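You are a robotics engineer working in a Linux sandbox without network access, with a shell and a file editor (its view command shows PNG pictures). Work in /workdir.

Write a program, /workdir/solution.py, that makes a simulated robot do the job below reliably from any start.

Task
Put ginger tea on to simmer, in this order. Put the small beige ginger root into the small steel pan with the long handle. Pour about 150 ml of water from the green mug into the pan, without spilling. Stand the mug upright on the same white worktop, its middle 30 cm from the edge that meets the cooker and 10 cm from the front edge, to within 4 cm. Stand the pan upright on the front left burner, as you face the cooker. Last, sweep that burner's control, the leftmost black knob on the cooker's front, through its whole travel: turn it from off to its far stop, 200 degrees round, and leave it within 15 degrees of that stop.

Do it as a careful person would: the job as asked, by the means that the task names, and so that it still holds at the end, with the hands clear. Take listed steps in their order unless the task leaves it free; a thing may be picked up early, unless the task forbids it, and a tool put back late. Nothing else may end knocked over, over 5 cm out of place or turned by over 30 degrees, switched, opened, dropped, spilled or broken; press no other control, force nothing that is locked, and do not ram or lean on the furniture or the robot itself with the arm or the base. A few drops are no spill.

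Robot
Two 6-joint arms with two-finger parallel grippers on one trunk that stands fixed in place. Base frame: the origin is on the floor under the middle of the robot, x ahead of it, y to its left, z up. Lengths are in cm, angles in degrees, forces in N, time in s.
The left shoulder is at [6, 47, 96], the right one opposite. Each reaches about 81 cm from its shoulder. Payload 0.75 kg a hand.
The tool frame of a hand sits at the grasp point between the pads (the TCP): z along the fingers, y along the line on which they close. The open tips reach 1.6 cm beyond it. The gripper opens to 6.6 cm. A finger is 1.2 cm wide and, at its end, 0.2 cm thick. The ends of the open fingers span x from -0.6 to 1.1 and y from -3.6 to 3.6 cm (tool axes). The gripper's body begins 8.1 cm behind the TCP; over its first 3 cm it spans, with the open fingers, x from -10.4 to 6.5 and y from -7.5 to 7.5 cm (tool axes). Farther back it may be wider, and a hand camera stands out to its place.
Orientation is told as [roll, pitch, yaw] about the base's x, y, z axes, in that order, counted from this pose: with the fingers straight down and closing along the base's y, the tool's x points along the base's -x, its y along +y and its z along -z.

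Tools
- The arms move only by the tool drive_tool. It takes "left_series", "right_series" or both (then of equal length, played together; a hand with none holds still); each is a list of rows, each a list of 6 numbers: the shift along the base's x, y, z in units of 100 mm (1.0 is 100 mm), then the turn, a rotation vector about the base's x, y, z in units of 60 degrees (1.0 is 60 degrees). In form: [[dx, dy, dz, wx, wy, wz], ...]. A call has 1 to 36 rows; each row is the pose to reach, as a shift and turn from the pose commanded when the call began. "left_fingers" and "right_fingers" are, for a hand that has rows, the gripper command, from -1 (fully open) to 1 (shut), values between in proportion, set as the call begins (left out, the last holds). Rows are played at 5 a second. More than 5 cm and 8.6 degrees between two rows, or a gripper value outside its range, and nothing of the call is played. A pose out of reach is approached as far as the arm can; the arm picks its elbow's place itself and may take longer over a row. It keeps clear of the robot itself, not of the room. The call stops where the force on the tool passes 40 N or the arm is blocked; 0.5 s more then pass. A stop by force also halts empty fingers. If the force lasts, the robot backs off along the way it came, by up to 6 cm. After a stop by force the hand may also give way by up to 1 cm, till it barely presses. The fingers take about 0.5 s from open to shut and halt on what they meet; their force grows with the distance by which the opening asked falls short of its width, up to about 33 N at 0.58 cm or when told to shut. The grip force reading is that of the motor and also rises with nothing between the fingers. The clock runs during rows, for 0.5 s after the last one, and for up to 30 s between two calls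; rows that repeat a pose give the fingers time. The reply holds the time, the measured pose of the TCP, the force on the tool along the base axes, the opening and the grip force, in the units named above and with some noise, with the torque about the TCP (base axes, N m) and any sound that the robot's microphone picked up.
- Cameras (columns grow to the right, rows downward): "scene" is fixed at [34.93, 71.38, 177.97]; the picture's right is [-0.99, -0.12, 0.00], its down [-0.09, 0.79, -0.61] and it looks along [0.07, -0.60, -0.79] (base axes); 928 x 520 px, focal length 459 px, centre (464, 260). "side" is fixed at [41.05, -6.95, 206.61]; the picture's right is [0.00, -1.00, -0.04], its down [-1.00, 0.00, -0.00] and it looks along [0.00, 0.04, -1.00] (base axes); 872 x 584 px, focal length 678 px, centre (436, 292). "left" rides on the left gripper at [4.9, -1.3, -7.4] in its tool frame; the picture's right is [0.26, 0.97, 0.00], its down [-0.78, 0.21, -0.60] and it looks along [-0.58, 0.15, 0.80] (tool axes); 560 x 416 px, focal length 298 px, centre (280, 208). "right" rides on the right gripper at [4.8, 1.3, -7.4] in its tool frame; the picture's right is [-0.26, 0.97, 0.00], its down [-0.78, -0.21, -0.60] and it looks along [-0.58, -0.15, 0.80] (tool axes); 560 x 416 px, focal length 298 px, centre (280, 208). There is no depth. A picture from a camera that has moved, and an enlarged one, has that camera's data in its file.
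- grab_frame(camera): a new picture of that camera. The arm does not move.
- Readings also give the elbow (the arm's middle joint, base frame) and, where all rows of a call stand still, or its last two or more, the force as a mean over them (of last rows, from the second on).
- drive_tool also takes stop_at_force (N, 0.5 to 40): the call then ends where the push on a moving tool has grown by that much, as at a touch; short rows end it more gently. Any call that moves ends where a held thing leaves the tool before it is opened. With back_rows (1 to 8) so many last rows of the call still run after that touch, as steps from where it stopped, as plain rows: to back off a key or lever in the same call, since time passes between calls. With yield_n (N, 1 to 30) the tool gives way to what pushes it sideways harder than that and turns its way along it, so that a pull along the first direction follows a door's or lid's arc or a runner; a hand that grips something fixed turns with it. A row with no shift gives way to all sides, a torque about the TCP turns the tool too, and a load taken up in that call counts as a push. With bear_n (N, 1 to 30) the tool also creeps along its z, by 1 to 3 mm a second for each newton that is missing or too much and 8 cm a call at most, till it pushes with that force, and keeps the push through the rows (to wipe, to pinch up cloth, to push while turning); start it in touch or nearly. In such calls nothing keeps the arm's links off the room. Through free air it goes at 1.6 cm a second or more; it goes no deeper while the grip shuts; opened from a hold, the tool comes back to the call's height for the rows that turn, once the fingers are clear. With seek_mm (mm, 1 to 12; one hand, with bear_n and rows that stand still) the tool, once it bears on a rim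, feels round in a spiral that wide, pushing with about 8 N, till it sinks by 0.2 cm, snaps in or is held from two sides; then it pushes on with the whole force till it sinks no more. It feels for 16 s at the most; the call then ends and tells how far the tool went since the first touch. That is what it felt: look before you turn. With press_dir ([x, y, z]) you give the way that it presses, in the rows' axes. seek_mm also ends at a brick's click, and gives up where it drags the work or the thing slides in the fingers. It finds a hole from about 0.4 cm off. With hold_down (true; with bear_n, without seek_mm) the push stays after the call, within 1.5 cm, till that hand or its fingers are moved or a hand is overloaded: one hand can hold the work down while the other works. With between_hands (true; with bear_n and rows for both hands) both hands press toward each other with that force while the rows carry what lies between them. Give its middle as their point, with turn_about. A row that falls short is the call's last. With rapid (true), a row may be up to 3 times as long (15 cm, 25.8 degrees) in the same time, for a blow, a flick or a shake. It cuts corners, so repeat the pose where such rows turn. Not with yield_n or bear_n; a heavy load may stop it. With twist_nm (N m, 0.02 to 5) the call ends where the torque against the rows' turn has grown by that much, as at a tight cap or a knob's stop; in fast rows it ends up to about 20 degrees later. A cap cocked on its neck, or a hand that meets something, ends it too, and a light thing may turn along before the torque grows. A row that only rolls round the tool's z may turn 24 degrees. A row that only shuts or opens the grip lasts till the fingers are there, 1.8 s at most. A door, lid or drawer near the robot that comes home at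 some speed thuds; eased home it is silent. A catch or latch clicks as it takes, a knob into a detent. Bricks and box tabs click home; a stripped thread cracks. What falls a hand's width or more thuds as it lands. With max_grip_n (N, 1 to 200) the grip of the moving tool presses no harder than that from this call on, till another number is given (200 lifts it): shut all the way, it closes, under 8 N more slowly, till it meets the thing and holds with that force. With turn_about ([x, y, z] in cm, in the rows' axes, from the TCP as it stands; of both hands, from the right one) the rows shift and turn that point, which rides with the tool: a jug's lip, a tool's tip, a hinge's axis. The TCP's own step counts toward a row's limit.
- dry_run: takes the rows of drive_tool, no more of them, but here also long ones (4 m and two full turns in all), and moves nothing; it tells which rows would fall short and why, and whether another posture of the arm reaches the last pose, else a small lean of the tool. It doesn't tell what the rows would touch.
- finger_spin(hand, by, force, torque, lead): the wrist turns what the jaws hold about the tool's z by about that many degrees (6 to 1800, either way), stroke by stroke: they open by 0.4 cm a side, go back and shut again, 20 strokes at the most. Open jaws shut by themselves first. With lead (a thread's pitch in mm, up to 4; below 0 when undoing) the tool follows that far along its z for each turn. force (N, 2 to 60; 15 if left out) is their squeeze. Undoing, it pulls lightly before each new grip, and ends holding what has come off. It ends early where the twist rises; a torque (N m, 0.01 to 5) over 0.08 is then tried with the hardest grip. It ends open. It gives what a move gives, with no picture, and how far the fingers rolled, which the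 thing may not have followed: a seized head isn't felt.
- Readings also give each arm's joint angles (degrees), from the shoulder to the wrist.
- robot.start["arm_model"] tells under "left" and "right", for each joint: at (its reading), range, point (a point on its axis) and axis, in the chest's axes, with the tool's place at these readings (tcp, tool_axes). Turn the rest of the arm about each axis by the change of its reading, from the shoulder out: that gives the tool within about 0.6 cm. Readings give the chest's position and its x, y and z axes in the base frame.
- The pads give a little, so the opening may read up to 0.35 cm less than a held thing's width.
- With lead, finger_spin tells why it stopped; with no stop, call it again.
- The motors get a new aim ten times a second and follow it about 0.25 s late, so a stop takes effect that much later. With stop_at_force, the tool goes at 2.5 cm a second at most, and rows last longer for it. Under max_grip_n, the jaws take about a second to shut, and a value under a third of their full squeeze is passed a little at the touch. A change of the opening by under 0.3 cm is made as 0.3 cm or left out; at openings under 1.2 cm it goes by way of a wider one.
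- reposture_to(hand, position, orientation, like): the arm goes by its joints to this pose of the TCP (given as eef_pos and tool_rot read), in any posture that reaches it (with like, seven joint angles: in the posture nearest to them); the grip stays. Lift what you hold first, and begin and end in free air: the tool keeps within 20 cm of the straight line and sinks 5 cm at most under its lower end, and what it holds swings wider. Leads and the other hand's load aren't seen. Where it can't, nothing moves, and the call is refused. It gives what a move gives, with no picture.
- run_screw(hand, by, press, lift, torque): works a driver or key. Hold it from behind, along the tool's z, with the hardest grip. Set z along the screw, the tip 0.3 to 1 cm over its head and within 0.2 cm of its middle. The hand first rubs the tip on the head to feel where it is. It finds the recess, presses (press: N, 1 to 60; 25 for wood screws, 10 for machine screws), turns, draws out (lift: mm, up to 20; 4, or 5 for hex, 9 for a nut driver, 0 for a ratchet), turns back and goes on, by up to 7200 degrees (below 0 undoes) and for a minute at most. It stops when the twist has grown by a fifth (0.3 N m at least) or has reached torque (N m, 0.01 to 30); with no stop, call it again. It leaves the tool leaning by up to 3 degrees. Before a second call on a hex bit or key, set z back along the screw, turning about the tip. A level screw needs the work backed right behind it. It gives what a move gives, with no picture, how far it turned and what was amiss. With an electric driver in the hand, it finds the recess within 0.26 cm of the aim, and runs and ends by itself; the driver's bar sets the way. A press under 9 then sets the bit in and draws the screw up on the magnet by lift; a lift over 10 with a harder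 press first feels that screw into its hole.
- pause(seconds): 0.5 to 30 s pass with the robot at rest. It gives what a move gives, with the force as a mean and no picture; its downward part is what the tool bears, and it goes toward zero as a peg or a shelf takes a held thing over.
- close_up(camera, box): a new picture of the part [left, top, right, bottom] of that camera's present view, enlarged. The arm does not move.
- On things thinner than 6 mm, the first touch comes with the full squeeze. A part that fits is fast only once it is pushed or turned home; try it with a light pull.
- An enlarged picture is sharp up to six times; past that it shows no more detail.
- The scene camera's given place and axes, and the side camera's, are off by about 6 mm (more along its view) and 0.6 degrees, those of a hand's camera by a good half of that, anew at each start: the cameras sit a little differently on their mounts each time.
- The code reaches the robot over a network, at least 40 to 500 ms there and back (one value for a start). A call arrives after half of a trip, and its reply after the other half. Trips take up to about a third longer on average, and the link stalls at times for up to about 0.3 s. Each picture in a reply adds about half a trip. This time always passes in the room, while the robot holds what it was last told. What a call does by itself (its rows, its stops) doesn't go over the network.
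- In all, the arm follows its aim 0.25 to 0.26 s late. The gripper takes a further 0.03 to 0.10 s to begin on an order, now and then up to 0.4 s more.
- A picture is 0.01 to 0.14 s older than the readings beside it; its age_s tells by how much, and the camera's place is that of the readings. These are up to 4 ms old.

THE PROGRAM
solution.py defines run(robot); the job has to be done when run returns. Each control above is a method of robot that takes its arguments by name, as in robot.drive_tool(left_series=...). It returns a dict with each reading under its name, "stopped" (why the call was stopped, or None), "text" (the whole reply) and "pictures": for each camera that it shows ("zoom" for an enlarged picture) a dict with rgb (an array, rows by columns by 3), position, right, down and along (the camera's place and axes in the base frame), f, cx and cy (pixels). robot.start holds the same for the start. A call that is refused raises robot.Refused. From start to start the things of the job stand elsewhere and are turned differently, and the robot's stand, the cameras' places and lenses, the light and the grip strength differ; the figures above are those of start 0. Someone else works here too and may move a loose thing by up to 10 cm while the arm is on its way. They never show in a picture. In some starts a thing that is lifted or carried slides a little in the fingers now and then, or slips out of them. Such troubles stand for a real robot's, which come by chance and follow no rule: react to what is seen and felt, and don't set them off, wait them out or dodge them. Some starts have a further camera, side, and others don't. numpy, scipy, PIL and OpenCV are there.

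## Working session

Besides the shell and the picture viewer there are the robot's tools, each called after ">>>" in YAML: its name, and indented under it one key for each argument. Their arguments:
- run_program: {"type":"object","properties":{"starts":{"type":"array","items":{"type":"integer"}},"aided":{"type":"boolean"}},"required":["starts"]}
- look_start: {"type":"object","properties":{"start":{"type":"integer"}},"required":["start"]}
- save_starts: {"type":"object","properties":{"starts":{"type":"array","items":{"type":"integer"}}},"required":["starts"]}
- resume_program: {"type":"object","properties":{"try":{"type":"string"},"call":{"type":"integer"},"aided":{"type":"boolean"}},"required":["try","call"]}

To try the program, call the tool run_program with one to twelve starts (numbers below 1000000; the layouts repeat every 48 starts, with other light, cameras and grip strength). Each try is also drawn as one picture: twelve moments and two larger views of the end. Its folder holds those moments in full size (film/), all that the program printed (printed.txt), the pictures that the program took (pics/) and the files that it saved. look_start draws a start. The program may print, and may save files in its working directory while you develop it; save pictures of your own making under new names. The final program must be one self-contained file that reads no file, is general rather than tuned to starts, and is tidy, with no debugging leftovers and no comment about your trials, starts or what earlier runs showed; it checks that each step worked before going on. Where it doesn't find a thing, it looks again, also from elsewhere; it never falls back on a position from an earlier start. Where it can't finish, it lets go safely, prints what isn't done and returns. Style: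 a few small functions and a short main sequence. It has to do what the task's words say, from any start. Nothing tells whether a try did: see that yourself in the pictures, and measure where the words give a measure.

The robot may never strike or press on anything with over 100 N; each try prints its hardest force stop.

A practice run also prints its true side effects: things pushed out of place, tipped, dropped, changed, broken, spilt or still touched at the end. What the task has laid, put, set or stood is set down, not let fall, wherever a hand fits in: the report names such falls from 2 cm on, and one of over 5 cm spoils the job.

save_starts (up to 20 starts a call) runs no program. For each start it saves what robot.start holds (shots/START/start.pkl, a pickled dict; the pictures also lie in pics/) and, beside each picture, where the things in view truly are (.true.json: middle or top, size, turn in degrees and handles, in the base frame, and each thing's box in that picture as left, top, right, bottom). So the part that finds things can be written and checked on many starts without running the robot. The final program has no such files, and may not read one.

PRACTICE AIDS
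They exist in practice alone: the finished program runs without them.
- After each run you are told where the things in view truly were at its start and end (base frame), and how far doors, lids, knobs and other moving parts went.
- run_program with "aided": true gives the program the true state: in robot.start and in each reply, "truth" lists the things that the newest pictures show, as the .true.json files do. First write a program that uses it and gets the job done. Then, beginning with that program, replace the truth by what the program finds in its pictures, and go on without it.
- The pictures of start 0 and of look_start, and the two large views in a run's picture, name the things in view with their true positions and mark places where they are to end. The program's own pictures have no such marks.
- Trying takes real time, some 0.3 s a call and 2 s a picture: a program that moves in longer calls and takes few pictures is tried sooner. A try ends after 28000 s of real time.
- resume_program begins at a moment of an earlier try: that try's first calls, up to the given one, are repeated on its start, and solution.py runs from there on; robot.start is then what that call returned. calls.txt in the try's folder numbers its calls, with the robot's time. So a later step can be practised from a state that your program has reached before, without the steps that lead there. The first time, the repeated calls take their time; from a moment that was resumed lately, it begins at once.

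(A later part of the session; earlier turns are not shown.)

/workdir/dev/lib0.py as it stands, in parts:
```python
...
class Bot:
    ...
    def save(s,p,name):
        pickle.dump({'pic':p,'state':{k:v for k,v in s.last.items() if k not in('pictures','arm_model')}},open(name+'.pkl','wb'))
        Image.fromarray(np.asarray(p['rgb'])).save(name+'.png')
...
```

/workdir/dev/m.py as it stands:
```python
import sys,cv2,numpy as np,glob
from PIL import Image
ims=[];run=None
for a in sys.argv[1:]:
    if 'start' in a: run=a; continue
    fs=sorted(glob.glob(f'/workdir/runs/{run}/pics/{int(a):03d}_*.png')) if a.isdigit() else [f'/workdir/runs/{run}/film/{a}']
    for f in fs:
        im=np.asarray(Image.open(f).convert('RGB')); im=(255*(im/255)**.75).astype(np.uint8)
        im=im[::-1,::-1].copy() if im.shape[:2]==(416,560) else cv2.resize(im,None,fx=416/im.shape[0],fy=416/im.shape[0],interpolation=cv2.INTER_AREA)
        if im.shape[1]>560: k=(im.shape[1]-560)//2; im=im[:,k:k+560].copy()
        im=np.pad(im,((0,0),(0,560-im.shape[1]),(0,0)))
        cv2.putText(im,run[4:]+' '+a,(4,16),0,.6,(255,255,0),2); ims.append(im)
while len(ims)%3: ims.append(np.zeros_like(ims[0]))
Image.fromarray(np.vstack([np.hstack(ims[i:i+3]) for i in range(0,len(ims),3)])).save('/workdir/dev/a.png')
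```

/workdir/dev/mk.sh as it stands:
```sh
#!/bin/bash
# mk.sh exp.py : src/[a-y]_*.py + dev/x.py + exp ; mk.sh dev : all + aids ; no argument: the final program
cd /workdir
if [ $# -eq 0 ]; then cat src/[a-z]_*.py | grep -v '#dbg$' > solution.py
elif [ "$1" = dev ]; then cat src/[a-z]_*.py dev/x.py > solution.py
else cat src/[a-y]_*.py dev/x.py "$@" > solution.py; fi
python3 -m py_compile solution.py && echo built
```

>>> resume_program:
  try: "061_start147"
  call: 66
  aided: true

```text
start 147: the program ran to its end; ended at 104 s after 6 calls; force stops 0; side effects: mug is still touched; picture: runs/062_start147/film.png
truly, at the start (base frame, cm): ginger root middle [39.0, 11.7, 92.4], turned -78.0 degrees; milk pan middle [56.9, 16.9, 96.3], turned -125.0 degrees; mug middle [43.4, 27.9, 96.1], turned 150.0 degrees; left worktop top [49.0, 38.0, 91.4], turned -90.0 degrees; front left ring top [51.5, -11.5, 94.6], turned -90.0 degrees; front left knob middle [31.8, -7.9, 85.3], turned to 0.0 degrees (shut 0.0, open 200.0); back right knob middle [31.8, -45.0, 85.3], turned to 0.0 degrees (shut 0.0, open 200.0); front right knob middle [31.8, -56.1, 85.3], turned to 0.0 degrees (shut 0.0, open 200.0); burner cap middle [51.5, -52.5, 92.7], turned -90.0 degrees; right hob grate middle [63.2, -49.6, 92.7], turned -90.0 degrees; back left knob middle [31.8, -19.0, 85.3], turned to 0.0 degrees (shut 0.0, open 200.0)
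truly, at the end (base frame, cm): ginger root middle [60.5, 23.9, 92.9], turned -26.0 degrees; milk pan middle [56.5, 17.1, 96.3], turned -123.0 degrees; mug middle [43.2, 28.0, 96.1], turned 151.0 degrees; left worktop top [49.0, 38.0, 91.4], turned -90.0 degrees; front left ring top [51.5, -11.5, 94.6], turned -90.0 degrees; front left knob middle [31.8, -7.9, 85.3], turned to 0.0 degrees (shut 0.0, open 200.0); wide hand towel middle [35.3, 32.4, 69.5], its own corners [[34.3, 42.5, 60.1], [34.5, 23.6, 59.5], [35.4, 23.1, 58.4], [35.9, 41.8, 58.3]], 8% lying open; utensil drawer middle [57.4, 38.4, 77.4], slid to 0.0 (shut 0.0, open 40.0); pink gerbera middle [76.2, 13.6, 115.6], turned -90.0 degrees; burner cap middle [51.5, -11.5, 92.7], turned -90.0 degrees; apple middle [70.5, 30.2, 97.5], turned -104.0 degrees; tall glass vase middle [79.5, 14.8, 110.6], turned -90.0 degrees; pink gerbera middle [76.4, 18.8, 115.3], turned -90.0 degrees; cream gerbera middle [78.7, 10.1, 115.6], turned -90.0 degrees; orange middle [69.9, 44.8, 98.0], turned -54.0 degrees; orange middle [73.3, 37.4, 98.3], turned -51.0 degrees
truly, parts that move: front left knob turns from 0 (shut) to 200 (open) degrees: 0 at the start, 0 to 0 on the way, 0 at the end; back right knob turns from 0 (shut) to 200 (open) degrees: 0 at the start, 0 to 0 on the way, 0 at the end; front right knob turns from 0 (shut) to 200 (open) degrees: 0 at the start, 0 to 0 on the way, 0 at the end; back left knob turns from 0 (shut) to 200 (open) degrees: 0 at the start, 0 to 0 on the way, 0 at the end; utensil drawer slides from 0 (shut) to 400 (open) mm: 0 at the start, 0 to 0 on the way, 0 at the end
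t: 101.3
left_eef_pos: [38.81, 29.33, 95.91]
left_tool_rot: [46.8, -62.8, -156.8]
left_wrist_force: [5.2, 0.3, 2.3]
left_mean force: [5.96, 0.87, 2.17]
left_ft_torque: [-0.04, -0.26, -0.13]
left_grip_width: 0.72
left_gripper_force: 30.6
left_joint angles: [-0.8, 20.0, 0.0, 111.8, 65.0, 90.2, -155.3]
left_elbow: [21.9, 47.22, 122.09]
right_eef_pos: [48.27, 6.03, 117.54]
right_tool_rot: [64.8, 45.1, -38.3]
right_wrist_force: [-3.8, -3.1, -1.3]
right_mean force: [-3.72, -3.76, -1.15]
right_ft_torque: [-0.07, -0.03, 0.07]
right_grip_width: 6.6
right_gripper_force: 0.1
right_joint angles: [44.4, 31.0, 0.0, 49.6, 43.5, 37.0, 92.5]
right_elbow: [20.71, -32.61, 118.69]
left joints allow a turn about the tool's z of: [20.0, -330.0]
chest position: [0.0, 0.01, 96.0]
chest axes: [[1.0, 0.0, 0.0], [0.0, 1.0, 0.0], [0.0, 0.0, 1.0]]
('true', 0, 91.4)
resumed t 101.3 l [38.81 29.33 95.91] [  46.8  -62.8 -156.8] F [5. 0. 2.] w 0.72 30.6 q [  -1.   20.    0.  112.   65.   90. -155.]
```

```bash
cd /workdir; cat > dev/j.py <<'E'
import sys,cv2,numpy as np
from PIL import Image
ims=[]
for f in sys.argv[1:]:
    im=np.asarray(Image.open(f).convert('RGB')); im=(255*(im/255)**.7).astype(np.uint8)
    im=im[::-1,::-1].copy() if im.shape[:2]==(416,560) else cv2.resize(im,None,fx=416/im.shape[0],fy=416/im.shape[0],interpolation=cv2.INTER_AREA)
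    if im.shape[1]>560: k=(im.shape[1]-560)//2; im=im[:,k:k+560].copy()
    im=np.pad(im,((0,0),(0,560-im.shape[1]),(0,0)))
    cv2.putText(im,f[5:8]+' '+f.split('/')[-1],(4,16),0,.6,(255,255,0),2); ims.append(im)
while len(ims)%3: ims.append(np.zeros_like(ims[0]))
Image.fromarray(np.vstack([np.hstack(ims[i:i+3]) for i in range(0,len(ims),3)])).save('/workdir/dev/a.png')
E
python3 dev/j.py runs/062_start147/{own,sc,si}.png; grep -h -A3 "^near" runs/058_*/log.txt | grep -v knob | head -0; grep -h " w 0\.\| w 1\." runs/058_*/log.txt | grep "^ t" | cut -c1-150 | head -40
```

```text
 t 121.4 l [ 45.26  -7.01 111.6 ] [154.7 -88.4 134. ] F [-4.  2.  0.] w 0.5 33.3 q [  47.   28.    0.   79.  124.   30. -128.] 
 t 148.3 l [ 54.5   -2.8  111.72] [-120.4  -36.8   56. ] F [ 3. -4. -1.] w 0.5 33.2 q [  43.   40.    0.   73.  167.   48. -118.] 
 t 168.9 l [36.87 12.89 98.49] [  47.8  -66.9 -160.4] F [ 2. -1.  2.] w 0.48 33.1 q [  23.   22.    0.  105.   79.   79. -143.] 
 t 106.7 l [ 57.34   1.21 114.48] [ 32.6 -81.6 -98.6] F [-20.  14.  -7.] w 0.62 32.4 q [ 33.  33.   0.  59.  80.  33. -87.] 
 t 126.2 l [ 60.87   2.15 109.75] [-121.   -42.5   48.1] F [-10.   5.   0.] w 0.62 33.1 q [ 31.  48.   0.  61. 140.  52. -96.] 
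 t 144.9 l [42.92 21.75 94.85] [  33.1  -61.  -152.8] F [3. 1. 2.] w 0.59 32.7 q [  11.   30.    0.   92.   62.   89. -142.] 
 t 121.8 l [ 47.13  10.69 113.05] [  58.2  -83.4 -116.4] F [-12.  10.  -6.] w 0.69 31.8 q [  32.    5.    0.  107.  123.   31. -134.] 
 t 149.8 l [ 53.56  15.31 111.49] [-119.4  -38.2   60.3] F [-2.  0.  2.] w 0.68 32.3 q [  27.   20.    0.  108.  157.   64. -113.] 
 t 172.4 l [35.47 32.36 96.65] [  47.   -61.8 -162. ] F [ 3. -1.  3.] w 0.68 31.9 q [  -5.   16.    0.  116.   59.   95. -159.] 
 t 99.7 l [ 47.07  11.07 112.11] [ 31.8 -84.6 -88.3] F [-12.  11.  -6.] w 0.68 31.8 q [  33.    4.    0.  109.  126.   29. -134.] 
 t 120.4 l [ 53.71  16.1  110.46] [-117.4  -37.7   62.2] F [ 3. -1.  2.] w 0.65 32.0 q [  27.   20.    0.  110.  161.   63. -115.] 
 t 139.8 l [35.78 32.77 96.32] [  43.9  -62.7 -156.2] F [3. 2. 5.] w 0.65 31.9 q [  -6.   16.    0.  117.   59.   94. -158.] 
 t 102.5 l [ 51.12  11.3  112.76] [  47.7  -82.7 -105.7] F [-13.   9.  -4.] w 0.46 32.5 q [  29.   10.    0.  100.  114.   32. -125.] 
 t 123.6 l [ 55.98  14.1  110.4 ] [-122.5  -45.9   63.3] F [-3.  0.  2.] w 0.46 33.1 q [  26.   26.    0.  100.  153.   63. -118.] 
 t 141.7 l [40.38 31.85 96.51] [  43.   -61.2 -160. ] F [2. 0. 3.] w 0.4 32.9 q [  -3.   24.    0.  102.   58.   97. -153.] 
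 t 215.7 l [ 47.94  15.   112.25] [ 20.5 -83.4 -81.2] F [-14.   8.  -5.] w 0.59 25.0 q [  24.    3.    0.  109.  109.   38. -120.] 
 t 244.4 l [ 51.03  17.17 109.9 ] [-124.3  -47.2   57.8] F [-2.  0.  3.] w 0.56 24.6 q [  22.   20.    0.  112.  144.   73. -114.] 
 t 265.5 l [34.27 36.59 96.13] [  33.6  -61.6 -154.4] F [2. 0. 3.] w 0.56 25.4 q [  -9.   16.    0.  114.   48.  100. -158.] 
 t 199.3 l [ 56.73   1.35 112.66] [  55.4  -86.  -117.2] F [-17.  13.  -5.] w 0.58 23.6 q [  34.   31.    0.   70.  104.   28. -111.] 
 t 219.7 l [ 63.5    4.96 110.42] [-120.6  -41.    59.1] F [-7.  3.  1.] w 0.58 24.7 q [  31.   45.    0.   64.  153.   47. -107.] 
 t 237.7 l [45.   22.59 97.21] [  42.   -65.7 -157. ] F [1. 1. 2.] w 0.58 23.8 q [   8.   32.    0.   89.   68.   92. -140.] 
 t 121.0 l [ 51.25   6.13 113.23] [  61.6  -84.2 -120.7] F [-12.  11.  -5.] w 0.62 33.4 q [  34.   15.    0.   92.  119.   28. -128.] 
 t 146.4 l [ 57.51  10.59 111.3 ] [-118.1  -41.4   58.9] F [-1. -0.  1.] w 0.59 33.2 q [  29.   28.    0.   92.  155.   55. -112.] 
 t 167.3 l [40.58 27.19 97.09] [  47.3  -63.  -161.1] F [2. 0. 3.] w 0.56 33.6 q [   3.   23.    0.  104.   65.   93. -151.] 
 t 95.2 l [ 53.31  14.18 113.36] [ 13.8 -84.6 -65.1] F [-13.   9.  -5.] w 0.68 33.8 q [  26.    9.    0.  100.  116.   28. -122.] 
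 t 116.6 l [ 57.81  19.09 110.5 ] [-115.   -42.2   58.8] F [ 0. -0.  2.] w 0.65 32.7 q [  19.   22.    0.  102.  148.   60. -107.] 
 t 134.2 l [40.52 37.08 96.67] [  37.2  -64.1 -151.1] F [3. 1. 3.] w 0.65 32.8 q [ -10.   24.    0.  102.   55.  101. -151.] 
 t 112.6 l [ 46.55   6.56 112.85] [  69.7  -83.3 -132.2] F [-13.  11.  -4.] w 0.62 33.0 q [  36.    9.    0.  102.  123.   32. -135.] 
 t 135.4 l [ 53.16  10.24 111.33] [-121.   -37.7   58.8] F [-3.  1.  2.] w 0.6 32.4 q [  32.   25.    0.  101.  160.   63. -114.] 
 t 154.5 l [35.7  27.78 96.65] [  46.4  -62.3 -161.9] F [ 1. -0.  3.] w 0.6 33.0 q [   3.   17.    0.  115.   63.   91. -156.] 
 t 123.3 l [ 47.32  11.58 112.23] [ 44.1 -84.2 -99.9] F [-12.  10.  -5.] w 0.6 32.9 q [  32.    4.    0.  109.  126.   30. -136.] 
 t 147.6 l [ 54.04  15.58 111.38] [-116.4  -36.2   57.5] F [-1. -1.  2.] w 0.6 32.5 q [  26.   20.    0.  107.  156.   62. -109.] 
 t 168.0 l [35.   32.9  95.93] [  44.8  -63.3 -157.4] F [ 2. -1.  3.] w 0.58 32.9 q [  -6.   16.    0.  118.   59.   94. -159.] 
 t 116.4 l [ 51.48  -3.3  112.49] [-167.9  -88.1   99.9] F [-18.  14.  -5.] w 0.61 33.2 q [  40.   30.    0.   73.  116.   32. -119.] 
 t 140.1 l [ 59.12   1.53 112.29] [-119.   -32.8   49.6] F [-3.  2.  2.] w 0.58 32.6 q [ 35.  42.   0.  68. 153.  49. -98.] 
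 t 161.1 l [40.67 18.67 97.45] [  45.3  -68.1 -160.4] F [ 1. -1.  3.] w 0.5 33.2 q [  14.   27.    0.   98.   72.   88. -142.] 
```

View /workdir/dev/a.png

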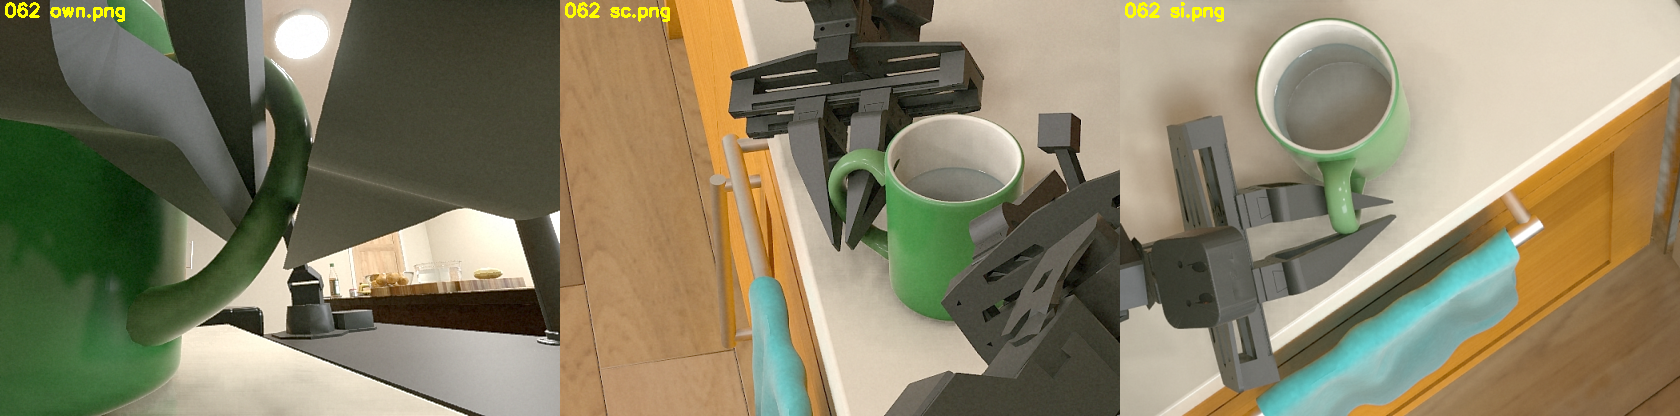

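>>> resume_program:
  try: "061_start147"
  call: 69
  aided: true

```text
start 147: the program ran to its end; ended at 110 s after 6 calls; force stops 0; side effects: mug is still touched; picture: runs/063_start147/film.png
truly, at the start (base frame, cm): ginger root middle [39.0, 11.7, 92.4], turned -78.0 degrees; milk pan middle [56.9, 16.9, 96.3], turned -125.0 degrees; mug middle [43.4, 27.9, 96.1], turned 150.0 degrees; left worktop top [49.0, 38.0, 91.4], turned -90.0 degrees; front left ring top [51.5, -11.5, 94.6], turned -90.0 degrees; front left knob middle [31.8, -7.9, 85.3], turned to 0.0 degrees (shut 0.0, open 200.0); back right knob middle [31.8, -45.0, 85.3], turned to 0.0 degrees (shut 0.0, open 200.0); front right knob middle [31.8, -56.1, 85.3], turned to 0.0 degrees (shut 0.0, open 200.0); burner cap middle [51.5, -52.5, 92.7], turned -90.0 degrees; right hob grate middle [63.2, -49.6, 92.7], turned -90.0 degrees; back left knob middle [31.8, -19.0, 85.3], turned to 0.0 degrees (shut 0.0, open 200.0)
truly, at the end (base frame, cm): ginger root middle [60.5, 23.9, 92.9], turned -26.0 degrees; milk pan middle [56.5, 17.1, 96.3], turned -123.0 degrees; mug middle [44.7, 29.6, 110.2], turned 170.0 degrees; left worktop top [49.0, 38.0, 91.4], turned -90.0 degrees; front left ring top [51.5, -11.5, 94.6], turned -90.0 degrees; front left knob middle [31.8, -7.9, 85.3], turned to 0.0 degrees (shut 0.0, open 200.0); pink gerbera middle [76.2, 13.6, 115.6], turned -90.0 degrees; burner cap middle [51.5, -11.5, 92.7], turned -90.0 degrees; apple middle [70.5, 30.2, 97.5], turned -104.0 degrees; tall glass vase middle [79.5, 14.8, 110.6], turned -90.0 degrees; pink gerbera middle [76.4, 18.8, 115.3], turned -90.0 degrees; cream gerbera middle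 [78.7, 10.1, 115.6], turned -90.0 degrees; orange middle [69.9, 44.8, 98.0], turned -54.0 degrees; left hob grate middle [63.2, -14.4, 92.7], turned -90.0 degrees; orange middle [73.3, 37.4, 98.3], turned -51.0 degrees; utensil drawer middle [57.4, 38.4, 77.4], slid to 0.0 (shut 0.0, open 40.0)
truly, parts that move: front left knob turns from 0 (shut) to 200 (open) degrees: 0 at the start, 0 to 0 on the way, 0 at the end; back right knob turns from 0 (shut) to 200 (open) degrees: 0 at the start, 0 to 0 on the way, 0 at the end; front right knob turns from 0 (shut) to 200 (open) degrees: 0 at the start, 0 to 0 on the way, 0 at the end; back left knob turns from 0 (shut) to 200 (open) degrees: 0 at the start, 0 to 0 on the way, 0 at the end; utensil drawer slides from 0 (shut) to 400 (open) mm: 0 at the start, 0 to 0 on the way, 0 at the end
t: 107.5
left_eef_pos: [39.58, 29.32, 109.87]
left_tool_rot: [45.9, -62.9, -155.8]
left_wrist_force: [1.5, -1.1, -13.8]
left_ft_torque: [0.26, 0.12, 0.34]
left_grip_width: 0.55
left_gripper_force: 31.2
left_joint angles: [-0.7, 8.3, 0.0, 98.4, 66.9, 100.3, -131.9]
left_elbow: [16.2, 47.09, 124.79]
right_eef_pos: [48.27, 6.07, 117.53]
right_tool_rot: [64.8, 45.1, -38.3]
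right_wrist_force: [-2.7, -2.2, -0.4]
right_ft_torque: [-0.07, 0.0, 0.03]
right_grip_width: 6.6
right_gripper_force: 0.0
right_joint angles: [44.5, 31.0, 0.0, 49.6, 43.5, 37.0, 92.5]
right_elbow: [20.71, -32.61, 118.6]
left joints allow a turn about the tool's z of: [40.0, -300.0]
chest position: [0.01, 0.01, 96.0]
chest axes: [[1.0, 0.0, -0.0001], [0.0, 1.0, 0.0], [0.0001, 0.0, 1.0]]
('true', 10, 104.5)
resumed t 107.5 l [ 39.58  29.32 109.87] [  45.9  -62.9 -155.8] F [  2.  -1. -14.] w 0.55 31.2 q [  -1.    8.    0.   98.   67.  100. -132.]
```

>>> resume_program:
  try: "061_start147"
  call: 68
  aided: true

```text
start 147: the program ran to its end; ended at 108 s after 6 calls; force stops 0; side effects: mug is still touched; picture: runs/064_start147/film.png
truly, at the start (base frame, cm): ginger root middle [39.0, 11.7, 92.4], turned -78.0 degrees; milk pan middle [56.9, 16.9, 96.3], turned -125.0 degrees; mug middle [43.4, 27.9, 96.1], turned 150.0 degrees; left worktop top [49.0, 38.0, 91.4], turned -90.0 degrees; front left ring top [51.5, -11.5, 94.6], turned -90.0 degrees; front left knob middle [31.8, -7.9, 85.3], turned to 0.0 degrees (shut 0.0, open 200.0); back right knob middle [31.8, -45.0, 85.3], turned to 0.0 degrees (shut 0.0, open 200.0); front right knob middle [31.8, -56.1, 85.3], turned to 0.0 degrees (shut 0.0, open 200.0); burner cap middle [51.5, -52.5, 92.7], turned -90.0 degrees; right hob grate middle [63.2, -49.6, 92.7], turned -90.0 degrees; back left knob middle [31.8, -19.0, 85.3], turned to 0.0 degrees (shut 0.0, open 200.0)
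truly, at the end (base frame, cm): ginger root middle [60.5, 23.9, 92.9], turned -26.0 degrees; milk pan middle [56.5, 17.1, 96.3], turned -123.0 degrees; mug middle [44.0, 29.6, 100.1], turned 170.0 degrees; left worktop top [49.0, 38.0, 91.4], turned -90.0 degrees; front left ring top [51.5, -11.5, 94.6], turned -90.0 degrees; front left knob middle [31.8, -7.9, 85.3], turned to 0.0 degrees (shut 0.0, open 200.0); pink gerbera middle [76.2, 13.6, 115.6], turned -90.0 degrees; utensil drawer middle [57.4, 38.4, 77.4], slid to 0.0 (shut 0.0, open 40.0); wide hand towel middle [35.3, 32.4, 69.5], its own corners [[34.3, 42.5, 60.1], [34.5, 23.6, 59.5], [35.4, 23.1, 58.4], [35.9, 41.8, 58.3]], 8% lying open; burner cap middle [51.5, -11.5, 92.7], turned -90.0 degrees; apple middle [70.5, 30.2, 97.5], turned -104.0 degrees; tall glass vase middle [79.5, 14.8, 110.6], turned -90.0 degrees; pink gerbera middle [76.4, 18.8, 115.3], turned -90.0 degrees; cream gerbera middle [78.7, 10.1, 115.6], turned -90.0 degrees; orange middle [69.9, 44.8, 98.0], turned -54.0 degrees; orange middle [73.3, 37.4, 98.3], turned -51.0 degrees
truly, parts that move: front left knob turns from 0 (shut) to 200 (open) degrees: 0 at the start, 0 to 0 on the way, 0 at the end; back right knob turns from 0 (shut) to 200 (open) degrees: 0 at the start, 0 to 0 on the way, 0 at the end; front right knob turns from 0 (shut) to 200 (open) degrees: 0 at the start, 0 to 0 on the way, 0 at the end; back left knob turns from 0 (shut) to 200 (open) degrees: 0 at the start, 0 to 0 on the way, 0 at the end; utensil drawer slides from 0 (shut) to 400 (open) mm: 0 at the start, 0 to 0 on the way, 0 at the end
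t: 104.8
left_eef_pos: [38.9, 29.32, 99.94]
left_tool_rot: [45.8, -63.2, -156.0]
left_wrist_force: [4.4, 0.5, -13.2]
left_ft_torque: [0.16, 0.36, -0.06]
left_grip_width: 0.55
left_gripper_force: 31.2
left_joint angles: [-0.7, 15.5, 0.0, 109.3, 65.0, 93.2, -148.3]
left_elbow: [19.8, 47.19, 123.29]
right_eef_pos: [48.27, 6.06, 117.54]
right_tool_rot: [64.8, 45.1, -38.3]
right_wrist_force: [-3.0, -2.6, -0.6]
right_ft_torque: [-0.07, 0.01, 0.04]
right_grip_width: 6.6
right_gripper_force: 0.0
right_joint angles: [44.4, 31.0, 0.0, 49.6, 43.5, 37.0, 92.5]
right_elbow: [20.71, -32.61, 118.6]
left joints allow a turn about the tool's z of: [20.0, -320.0]
chest position: [0.01, 0.01, 96.0]
chest axes: [[1.0, 0.0, -0.0001], [0.0, 1.0, 0.0], [0.0001, 0.0, 1.0]]
('true', 10, 94.5)
resumed t 104.8 l [38.9  29.32 99.94] [  45.8  -63.2 -156. ] F [  4.   0. -13.] w 0.55 31.2 q [  -1.   16.    0.  109.   65.   93. -148.]
```

```bash
cd /workdir; python3 dev/j.py runs/063_start147/{own,sc,si}.png; cat runs/061_start147/pics/088_right.json | head -30; ls -la runs/061_start147/ runs/063_start147; cat runs/061_start147/printed.txt
```

```text
{"position": [44.23, 1.45, 123.9], "right": [0.8834, -0.1728, 0.4357], "down": [0.0781, -0.8622, -0.5004], "along": [0.4621, 0.4762, -0.7482], "f": 297.8, "cx": 280.0, "cy": 208.0, "age_s": 0.04}runs/061_start147/:
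total 1564
drwxr-xr-x   4 agent agent    4096 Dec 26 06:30 .
drwxr-xr-x 139 agent agent    4096 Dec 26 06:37 ..
-rw-r--r--   1 agent agent    3625 Jan  1  1970 calls.txt
drwxr-xr-x   2 agent agent    4096 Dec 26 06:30 film
-rw-r--r--   1 agent agent 1512945 Jan  1  1970 film.png
drwxr-xr-x   2 agent agent    4096 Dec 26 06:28 pics
-rw-r--r--   1 agent agent     301 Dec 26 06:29 printed.txt
-rw-r--r--   1 agent agent   60211 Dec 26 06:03 solution.py

runs/063_start147:
total 11460
drwxr-xr-x   4 agent agent    4096 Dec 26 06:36 .
drwxr-xr-x 139 agent agent    4096 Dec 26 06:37 ..
-rw-r--r--   1 agent agent    1574 Jan  1  1970 calls.txt
drwxr-xr-x   2 agent agent    4096 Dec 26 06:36 film
-rw-r--r--   1 agent agent 1133140 Jan  1  1970 film.png
-rw-r--r--   1 agent agent     142 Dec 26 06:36 log.txt
-rw-r--r--   1 agent agent  702831 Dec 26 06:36 own.pkl
-rw-r--r--   1 agent agent  309622 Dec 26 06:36 own.png
-rw-r--r--   1 agent agent 1451619 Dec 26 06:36 p001.pkl
-rw-r--r--   1 agent agent  702829 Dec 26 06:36 p002.pkl
-rw-r--r--   1 agent agent 1451679 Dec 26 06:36 p003.pkl
-rw-r--r--   1 agent agent 1531793 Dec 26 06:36 p004.pkl
drwxr-xr-x   2 agent agent    4096 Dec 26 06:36 pics
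-rw-r--r--   1 agent agent     923 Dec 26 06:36 printed.txt
-rw-r--r--   1 agent agent 1451721 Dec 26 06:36 sc.pkl
-rw-r--r--   1 agent agent  708521 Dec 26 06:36 sc.png
-rw-r--r--   1 agent agent 1531835 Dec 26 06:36 si.pkl
-rw-r--r--   1 agent agent  646865 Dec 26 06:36 si.png
-rw-r--r--   1 agent agent   66229 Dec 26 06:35 solution.py
Setback: the mug doesn't show in the hand
Setback: the mug wasn't found
Setback: the mug wasn't found
Setback: the mug wasn't found
Setback: the mug wasn't found
Setback: the mug wasn't found
Not done: the water into the pan and the mug to its place; the pan onto the burner; the knob to its far stop
```

View /workdir/dev/a.png

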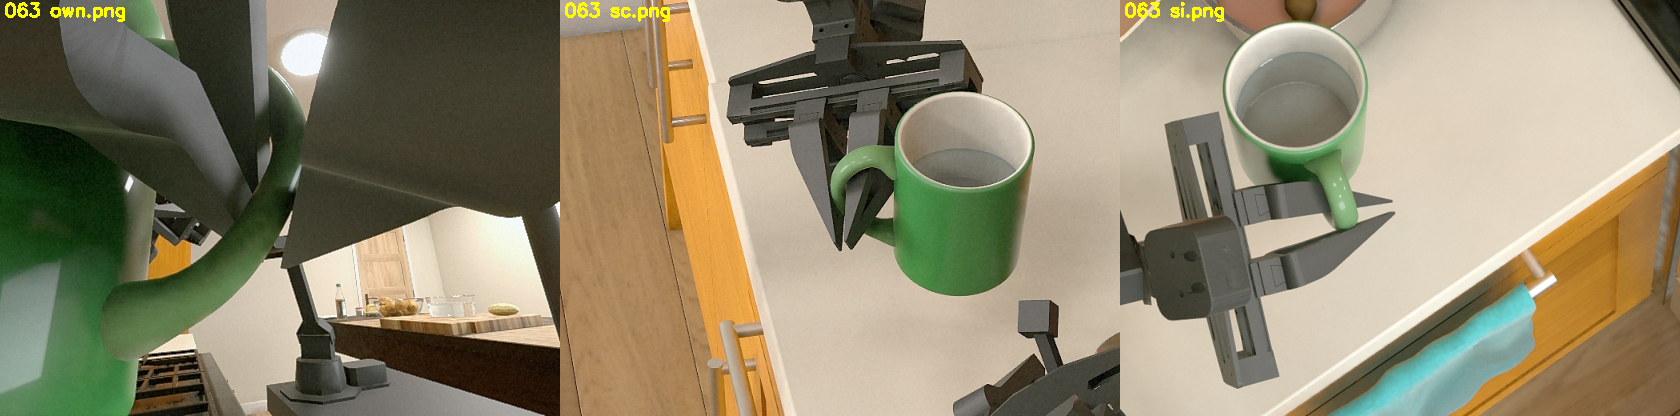

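>>> resume_program:
  try: "061_start147"
  call: 70
  aided: true

```text
start 147: the program ran to its end; ended at 114 s after 6 calls; force stops 0; side effects: mug is still touched; picture: runs/065_start147/film.png
truly, at the start (base frame, cm): ginger root middle [39.0, 11.7, 92.4], turned -78.0 degrees; milk pan middle [56.9, 16.9, 96.3], turned -125.0 degrees; mug middle [43.4, 27.9, 96.1], turned 150.0 degrees; left worktop top [49.0, 38.0, 91.4], turned -90.0 degrees; front left ring top [51.5, -11.5, 94.6], turned -90.0 degrees; front left knob middle [31.8, -7.9, 85.3], turned to 0.0 degrees (shut 0.0, open 200.0); back right knob middle [31.8, -45.0, 85.3], turned to 0.0 degrees (shut 0.0, open 200.0); front right knob middle [31.8, -56.1, 85.3], turned to 0.0 degrees (shut 0.0, open 200.0); burner cap middle [51.5, -52.5, 92.7], turned -90.0 degrees; right hob grate middle [63.2, -49.6, 92.7], turned -90.0 degrees; back left knob middle [31.8, -19.0, 85.3], turned to 0.0 degrees (shut 0.0, open 200.0)
truly, at the end (base frame, cm): ginger root middle [60.5, 23.9, 92.9], turned -26.0 degrees; milk pan middle [56.5, 17.1, 96.3], turned -123.0 degrees; mug middle [54.9, 18.6, 111.4], turned -138.0 degrees; left worktop top [49.0, 38.0, 91.4], turned -90.0 degrees; front left ring top [51.5, -11.5, 94.6], turned -90.0 degrees; front left knob middle [31.8, -7.9, 85.3], turned to 0.0 degrees (shut 0.0, open 200.0); pink gerbera middle [76.2, 13.6, 115.6], turned -90.0 degrees; tall glass vase middle [79.5, 14.8, 110.6], turned -90.0 degrees; apple middle [70.5, 30.2, 97.5], turned -104.0 degrees; pink gerbera middle [76.4, 18.8, 115.3], turned -90.0 degrees; burner cap middle [51.5, -11.5, 92.7], turned -90.0 degrees; orange middle [77.4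, 27.7, 97.7], turned -91.0 degrees; orange middle [73.3, 37.4, 98.3], turned -51.0 degrees; cream gerbera middle [78.7, 10.1, 115.6], turned -90.0 degrees; left hob grate middle [63.2, -14.4, 92.7], turned -90.0 degrees; orange middle [69.9, 44.8, 98.0], turned -54.0 degrees
truly, parts that move: front left knob turns from 0 (shut) to 200 (open) degrees: 0 at the start, 0 to 0 on the way, 0 at the end; back right knob turns from 0 (shut) to 200 (open) degrees: 0 at the start, 0 to 0 on the way, 0 at the end; front right knob turns from 0 (shut) to 200 (open) degrees: 0 at the start, 0 to 0 on the way, 0 at the end; back left knob turns from 0 (shut) to 200 (open) degrees: 0 at the start, 0 to 0 on the way, 0 at the end; utensil drawer slides from 0 (shut) to 400 (open) mm: 0 at the start, 0 to 0 on the way, 0 at the end
t: 110.9
left_eef_pos: [52.49, 14.43, 113.0]
left_tool_rot: [64.5, -84.0, -119.3]
left_wrist_force: [-14.8, 9.2, -5.5]
left_ft_torque: [-0.38, 0.04, -0.37]
left_grip_width: 0.55
left_gripper_force: 31.2
left_joint angles: [25.0, 9.0, 0.0, 102.1, 118.5, 34.4, -130.3]
left_elbow: [15.6, 42.49, 124.69]
right_eef_pos: [48.27, 6.08, 117.52]
right_tool_rot: [64.8, 45.1, -38.3]
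right_wrist_force: [-2.3, -1.8, -0.2]
right_ft_torque: [-0.06, 0.0, 0.02]
right_grip_width: 6.6
right_gripper_force: 0.0
right_joint angles: [44.5, 31.0, 0.0, 49.6, 43.5, 37.0, 92.5]
right_elbow: [20.71, -32.61, 118.6]
left joints allow a turn about the tool's z of: [40.0, -300.0]
chest position: [0.01, 0.01, 96.0]
chest axes: [[1.0, 0.0, -0.0001], [0.0, 1.0, 0.0], [0.0001, 0.0, 1.0]]
('true', 19, 104.8)
resumed t 110.9 l [ 52.49  14.43 113.  ] [  64.5  -84.  -119.3] F [-15.   9.  -6.] w 0.55 31.2 q [  25.    9.    0.  102.  118.   34. -130.]
```

```bash
cd /workdir; ls runs/065_start147/pics; python3 dev/j.py runs/065_start147/{own,sc,si}.png runs/061_start147/pics/088_right.png runs/061_start147/film/06_120s.png runs/061_start147/film/07_146s.png; grep -n "grab_frame\|close_up" runs/061_start147/calls.txt | head -24 | tr '\n' ';'; ls runs/061_start147/pics/*.png | xargs -n1 basename | head -28 | tr '\n' ' '
```

```text
091_scene.json
091_scene.png
092_side.json
092_side.png
093_zoom.json
093_zoom.png
094_left.json
094_left.png
095_zoom.json
095_zoom.png
096_zoom.json
096_zoom.png
3:3 3.2 s grab_frame;4:4 3.5 s close_up;7:7 7.4 s grab_frame;10:10 11.2 s grab_frame;11:11 11.5 s close_up;14:14 18.4 s grab_frame;18:18 23.8 s grab_frame;28:28 39.4 s grab_frame;39:39 59.2 s grab_frame;42:42 62.4 s grab_frame;43:43 64.9 s close_up;46:46 68.6 s grab_frame;47:47 70.8 s close_up;51:51 75.4 s grab_frame;52:52 77.8 s close_up;55:55 82.3 s grab_frame;58:58 88.6 s grab_frame;62:62 93.5 s grab_frame;71:71 111.1 s grab_frame;72:72 111.5 s close_up;90:90 150.4 s grab_frame;91:91 150.8 s close_up;92:92 153.2 s grab_frame;93:93 153.6 s close_up;000_left.png 000_right.png 000_scene.png 000_side.png 003_scene.png 004_zoom.png 007_left.png 011_scene.png 012_zoom.png 016_left.png 021_left.png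 033_left.png 048_left.png 051_left.png 052_zoom.png 056_left.png 057_zoom.png 062_left.png 063_zoom.png 067_right.png 071_left.png 076_left.png 088_right.png 089_zoom.png 111_scene.png 112_zoom.png 113_side.png 114_zoom.png xargs: basename: terminated by signal 13
```

View /workdir/dev/a.png

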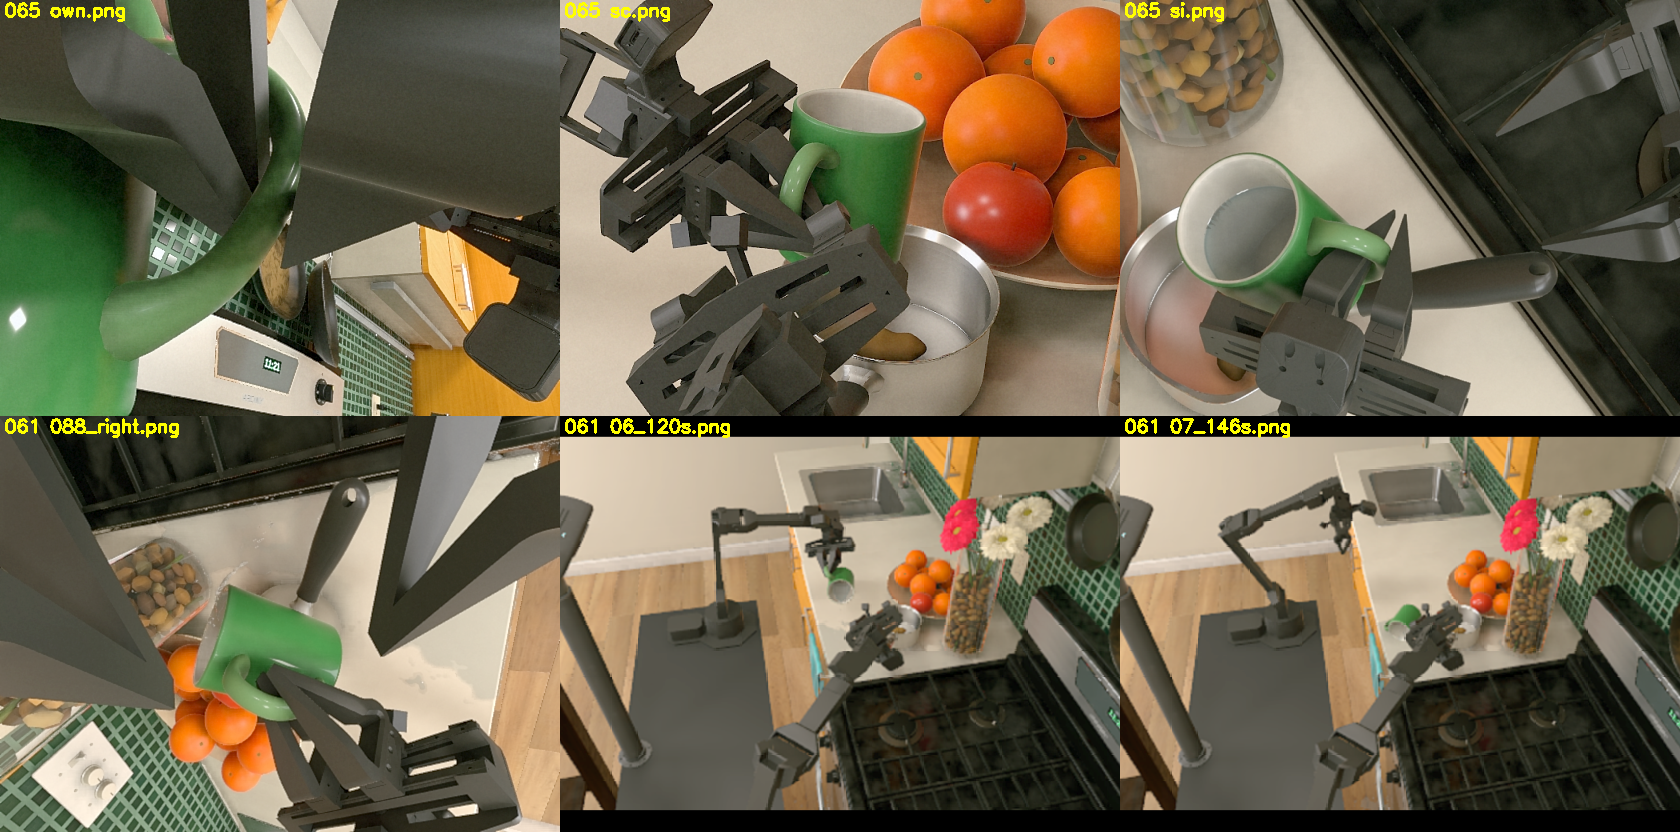

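>>> resume_program:
  try: "061_start147"
  call: 72
  aided: false

```text
start 147: the program ran to its end; ended at 114 s after 5 calls; force stops 0; side effects: mug is still touched; picture: runs/066_start147/film.png
truly, at the start (base frame, cm): ginger root middle [39.0, 11.7, 92.4], turned -78.0 degrees; milk pan middle [56.9, 16.9, 96.3], turned -125.0 degrees; mug middle [43.4, 27.9, 96.1], turned 150.0 degrees; left worktop top [49.0, 38.0, 91.4], turned -90.0 degrees; front left ring top [51.5, -11.5, 94.6], turned -90.0 degrees; front left knob middle [31.8, -7.9, 85.3], turned to 0.0 degrees (shut 0.0, open 200.0); back right knob middle [31.8, -45.0, 85.3], turned to 0.0 degrees (shut 0.0, open 200.0); front right knob middle [31.8, -56.1, 85.3], turned to 0.0 degrees (shut 0.0, open 200.0); burner cap middle [51.5, -52.5, 92.7], turned -90.0 degrees; right hob grate middle [63.2, -49.6, 92.7], turned -90.0 degrees; back left knob middle [31.8, -19.0, 85.3], turned to 0.0 degrees (shut 0.0, open 200.0)
truly, at the end (base frame, cm): ginger root middle [60.5, 23.9, 92.9], turned -26.0 degrees; milk pan middle [56.5, 17.1, 96.3], turned -123.0 degrees; mug middle [54.9, 18.6, 111.4], turned -138.0 degrees; left worktop top [49.0, 38.0, 91.4], turned -90.0 degrees; front left ring top [51.5, -11.5, 94.6], turned -90.0 degrees; front left knob middle [31.8, -7.9, 85.3], turned to 0.0 degrees (shut 0.0, open 200.0); pink gerbera middle [76.2, 13.6, 115.6], turned -90.0 degrees; tall glass vase middle [79.5, 14.8, 110.6], turned -90.0 degrees; apple middle [70.5, 30.2, 97.5], turned -104.0 degrees; pink gerbera middle [76.4, 18.8, 115.3], turned -90.0 degrees; burner cap middle [51.5, -11.5, 92.7], turned -90.0 degrees; orange middle [77.4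, 27.7, 97.7], turned -91.0 degrees; orange middle [73.3, 37.4, 98.3], turned -51.0 degrees; cream gerbera middle [78.7, 10.1, 115.6], turned -90.0 degrees; left hob grate middle [63.2, -14.4, 92.7], turned -90.0 degrees; orange middle [69.9, 44.8, 98.0], turned -54.0 degrees
truly, parts that move: front left knob turns from 0 (shut) to 200 (open) degrees: 0 at the start, 0 to 0 on the way, 0 at the end; back right knob turns from 0 (shut) to 200 (open) degrees: 0 at the start, 0 to 0 on the way, 0 at the end; front right knob turns from 0 (shut) to 200 (open) degrees: 0 at the start, 0 to 0 on the way, 0 at the end; back left knob turns from 0 (shut) to 200 (open) degrees: 0 at the start, 0 to 0 on the way, 0 at the end; utensil drawer slides from 0 (shut) to 400 (open) mm: 0 at the start, 0 to 0 on the way, 0 at the end
1.54 times; it has an f, cx and cy of its own

resumed t 111.5 l [ 52.5   14.42 113.02] [  64.6  -84.  -119.5] F [-14.   9.  -5.] w 0.55 31.2 q [  25.    9.    0.  102.  118.   34. -130.]
```

```bash
cd /workdir; dev/mk.sh dev; python3 dev/m.py 061_start144 $(ls runs/061_start144/pics | grep -E "right.png|zoom.png" | cut -c1-3 | awk '$1>66' | head -9 | sed 's/^0*//'); grep -n "grab_frame\|close_up" runs/061_start144/calls.txt | sed -n 17,36p | tr '\n' ';'
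```

```text
built
62:62 93.7 s grab_frame;65:65 97.4 s grab_frame;76:76 117.2 s grab_frame;77:77 117.7 s close_up;79:79 121.2 s grab_frame;80:80 121.7 s close_up;82:82 124.4 s grab_frame;83:83 124.9 s close_up;85:85 130.3 s grab_frame;86:86 130.8 s close_up;88:88 135.5 s grab_frame;89:89 136.0 s close_up;93:93 146.0 s grab_frame;94:94 146.5 s close_up;112:112 184.3 s grab_frame;113:113 184.6 s close_up;116:116 190.5 s grab_frame;117:117 191.8 s close_up;120:120 195.0 s grab_frame;121:121 196.3 s close_up;
```

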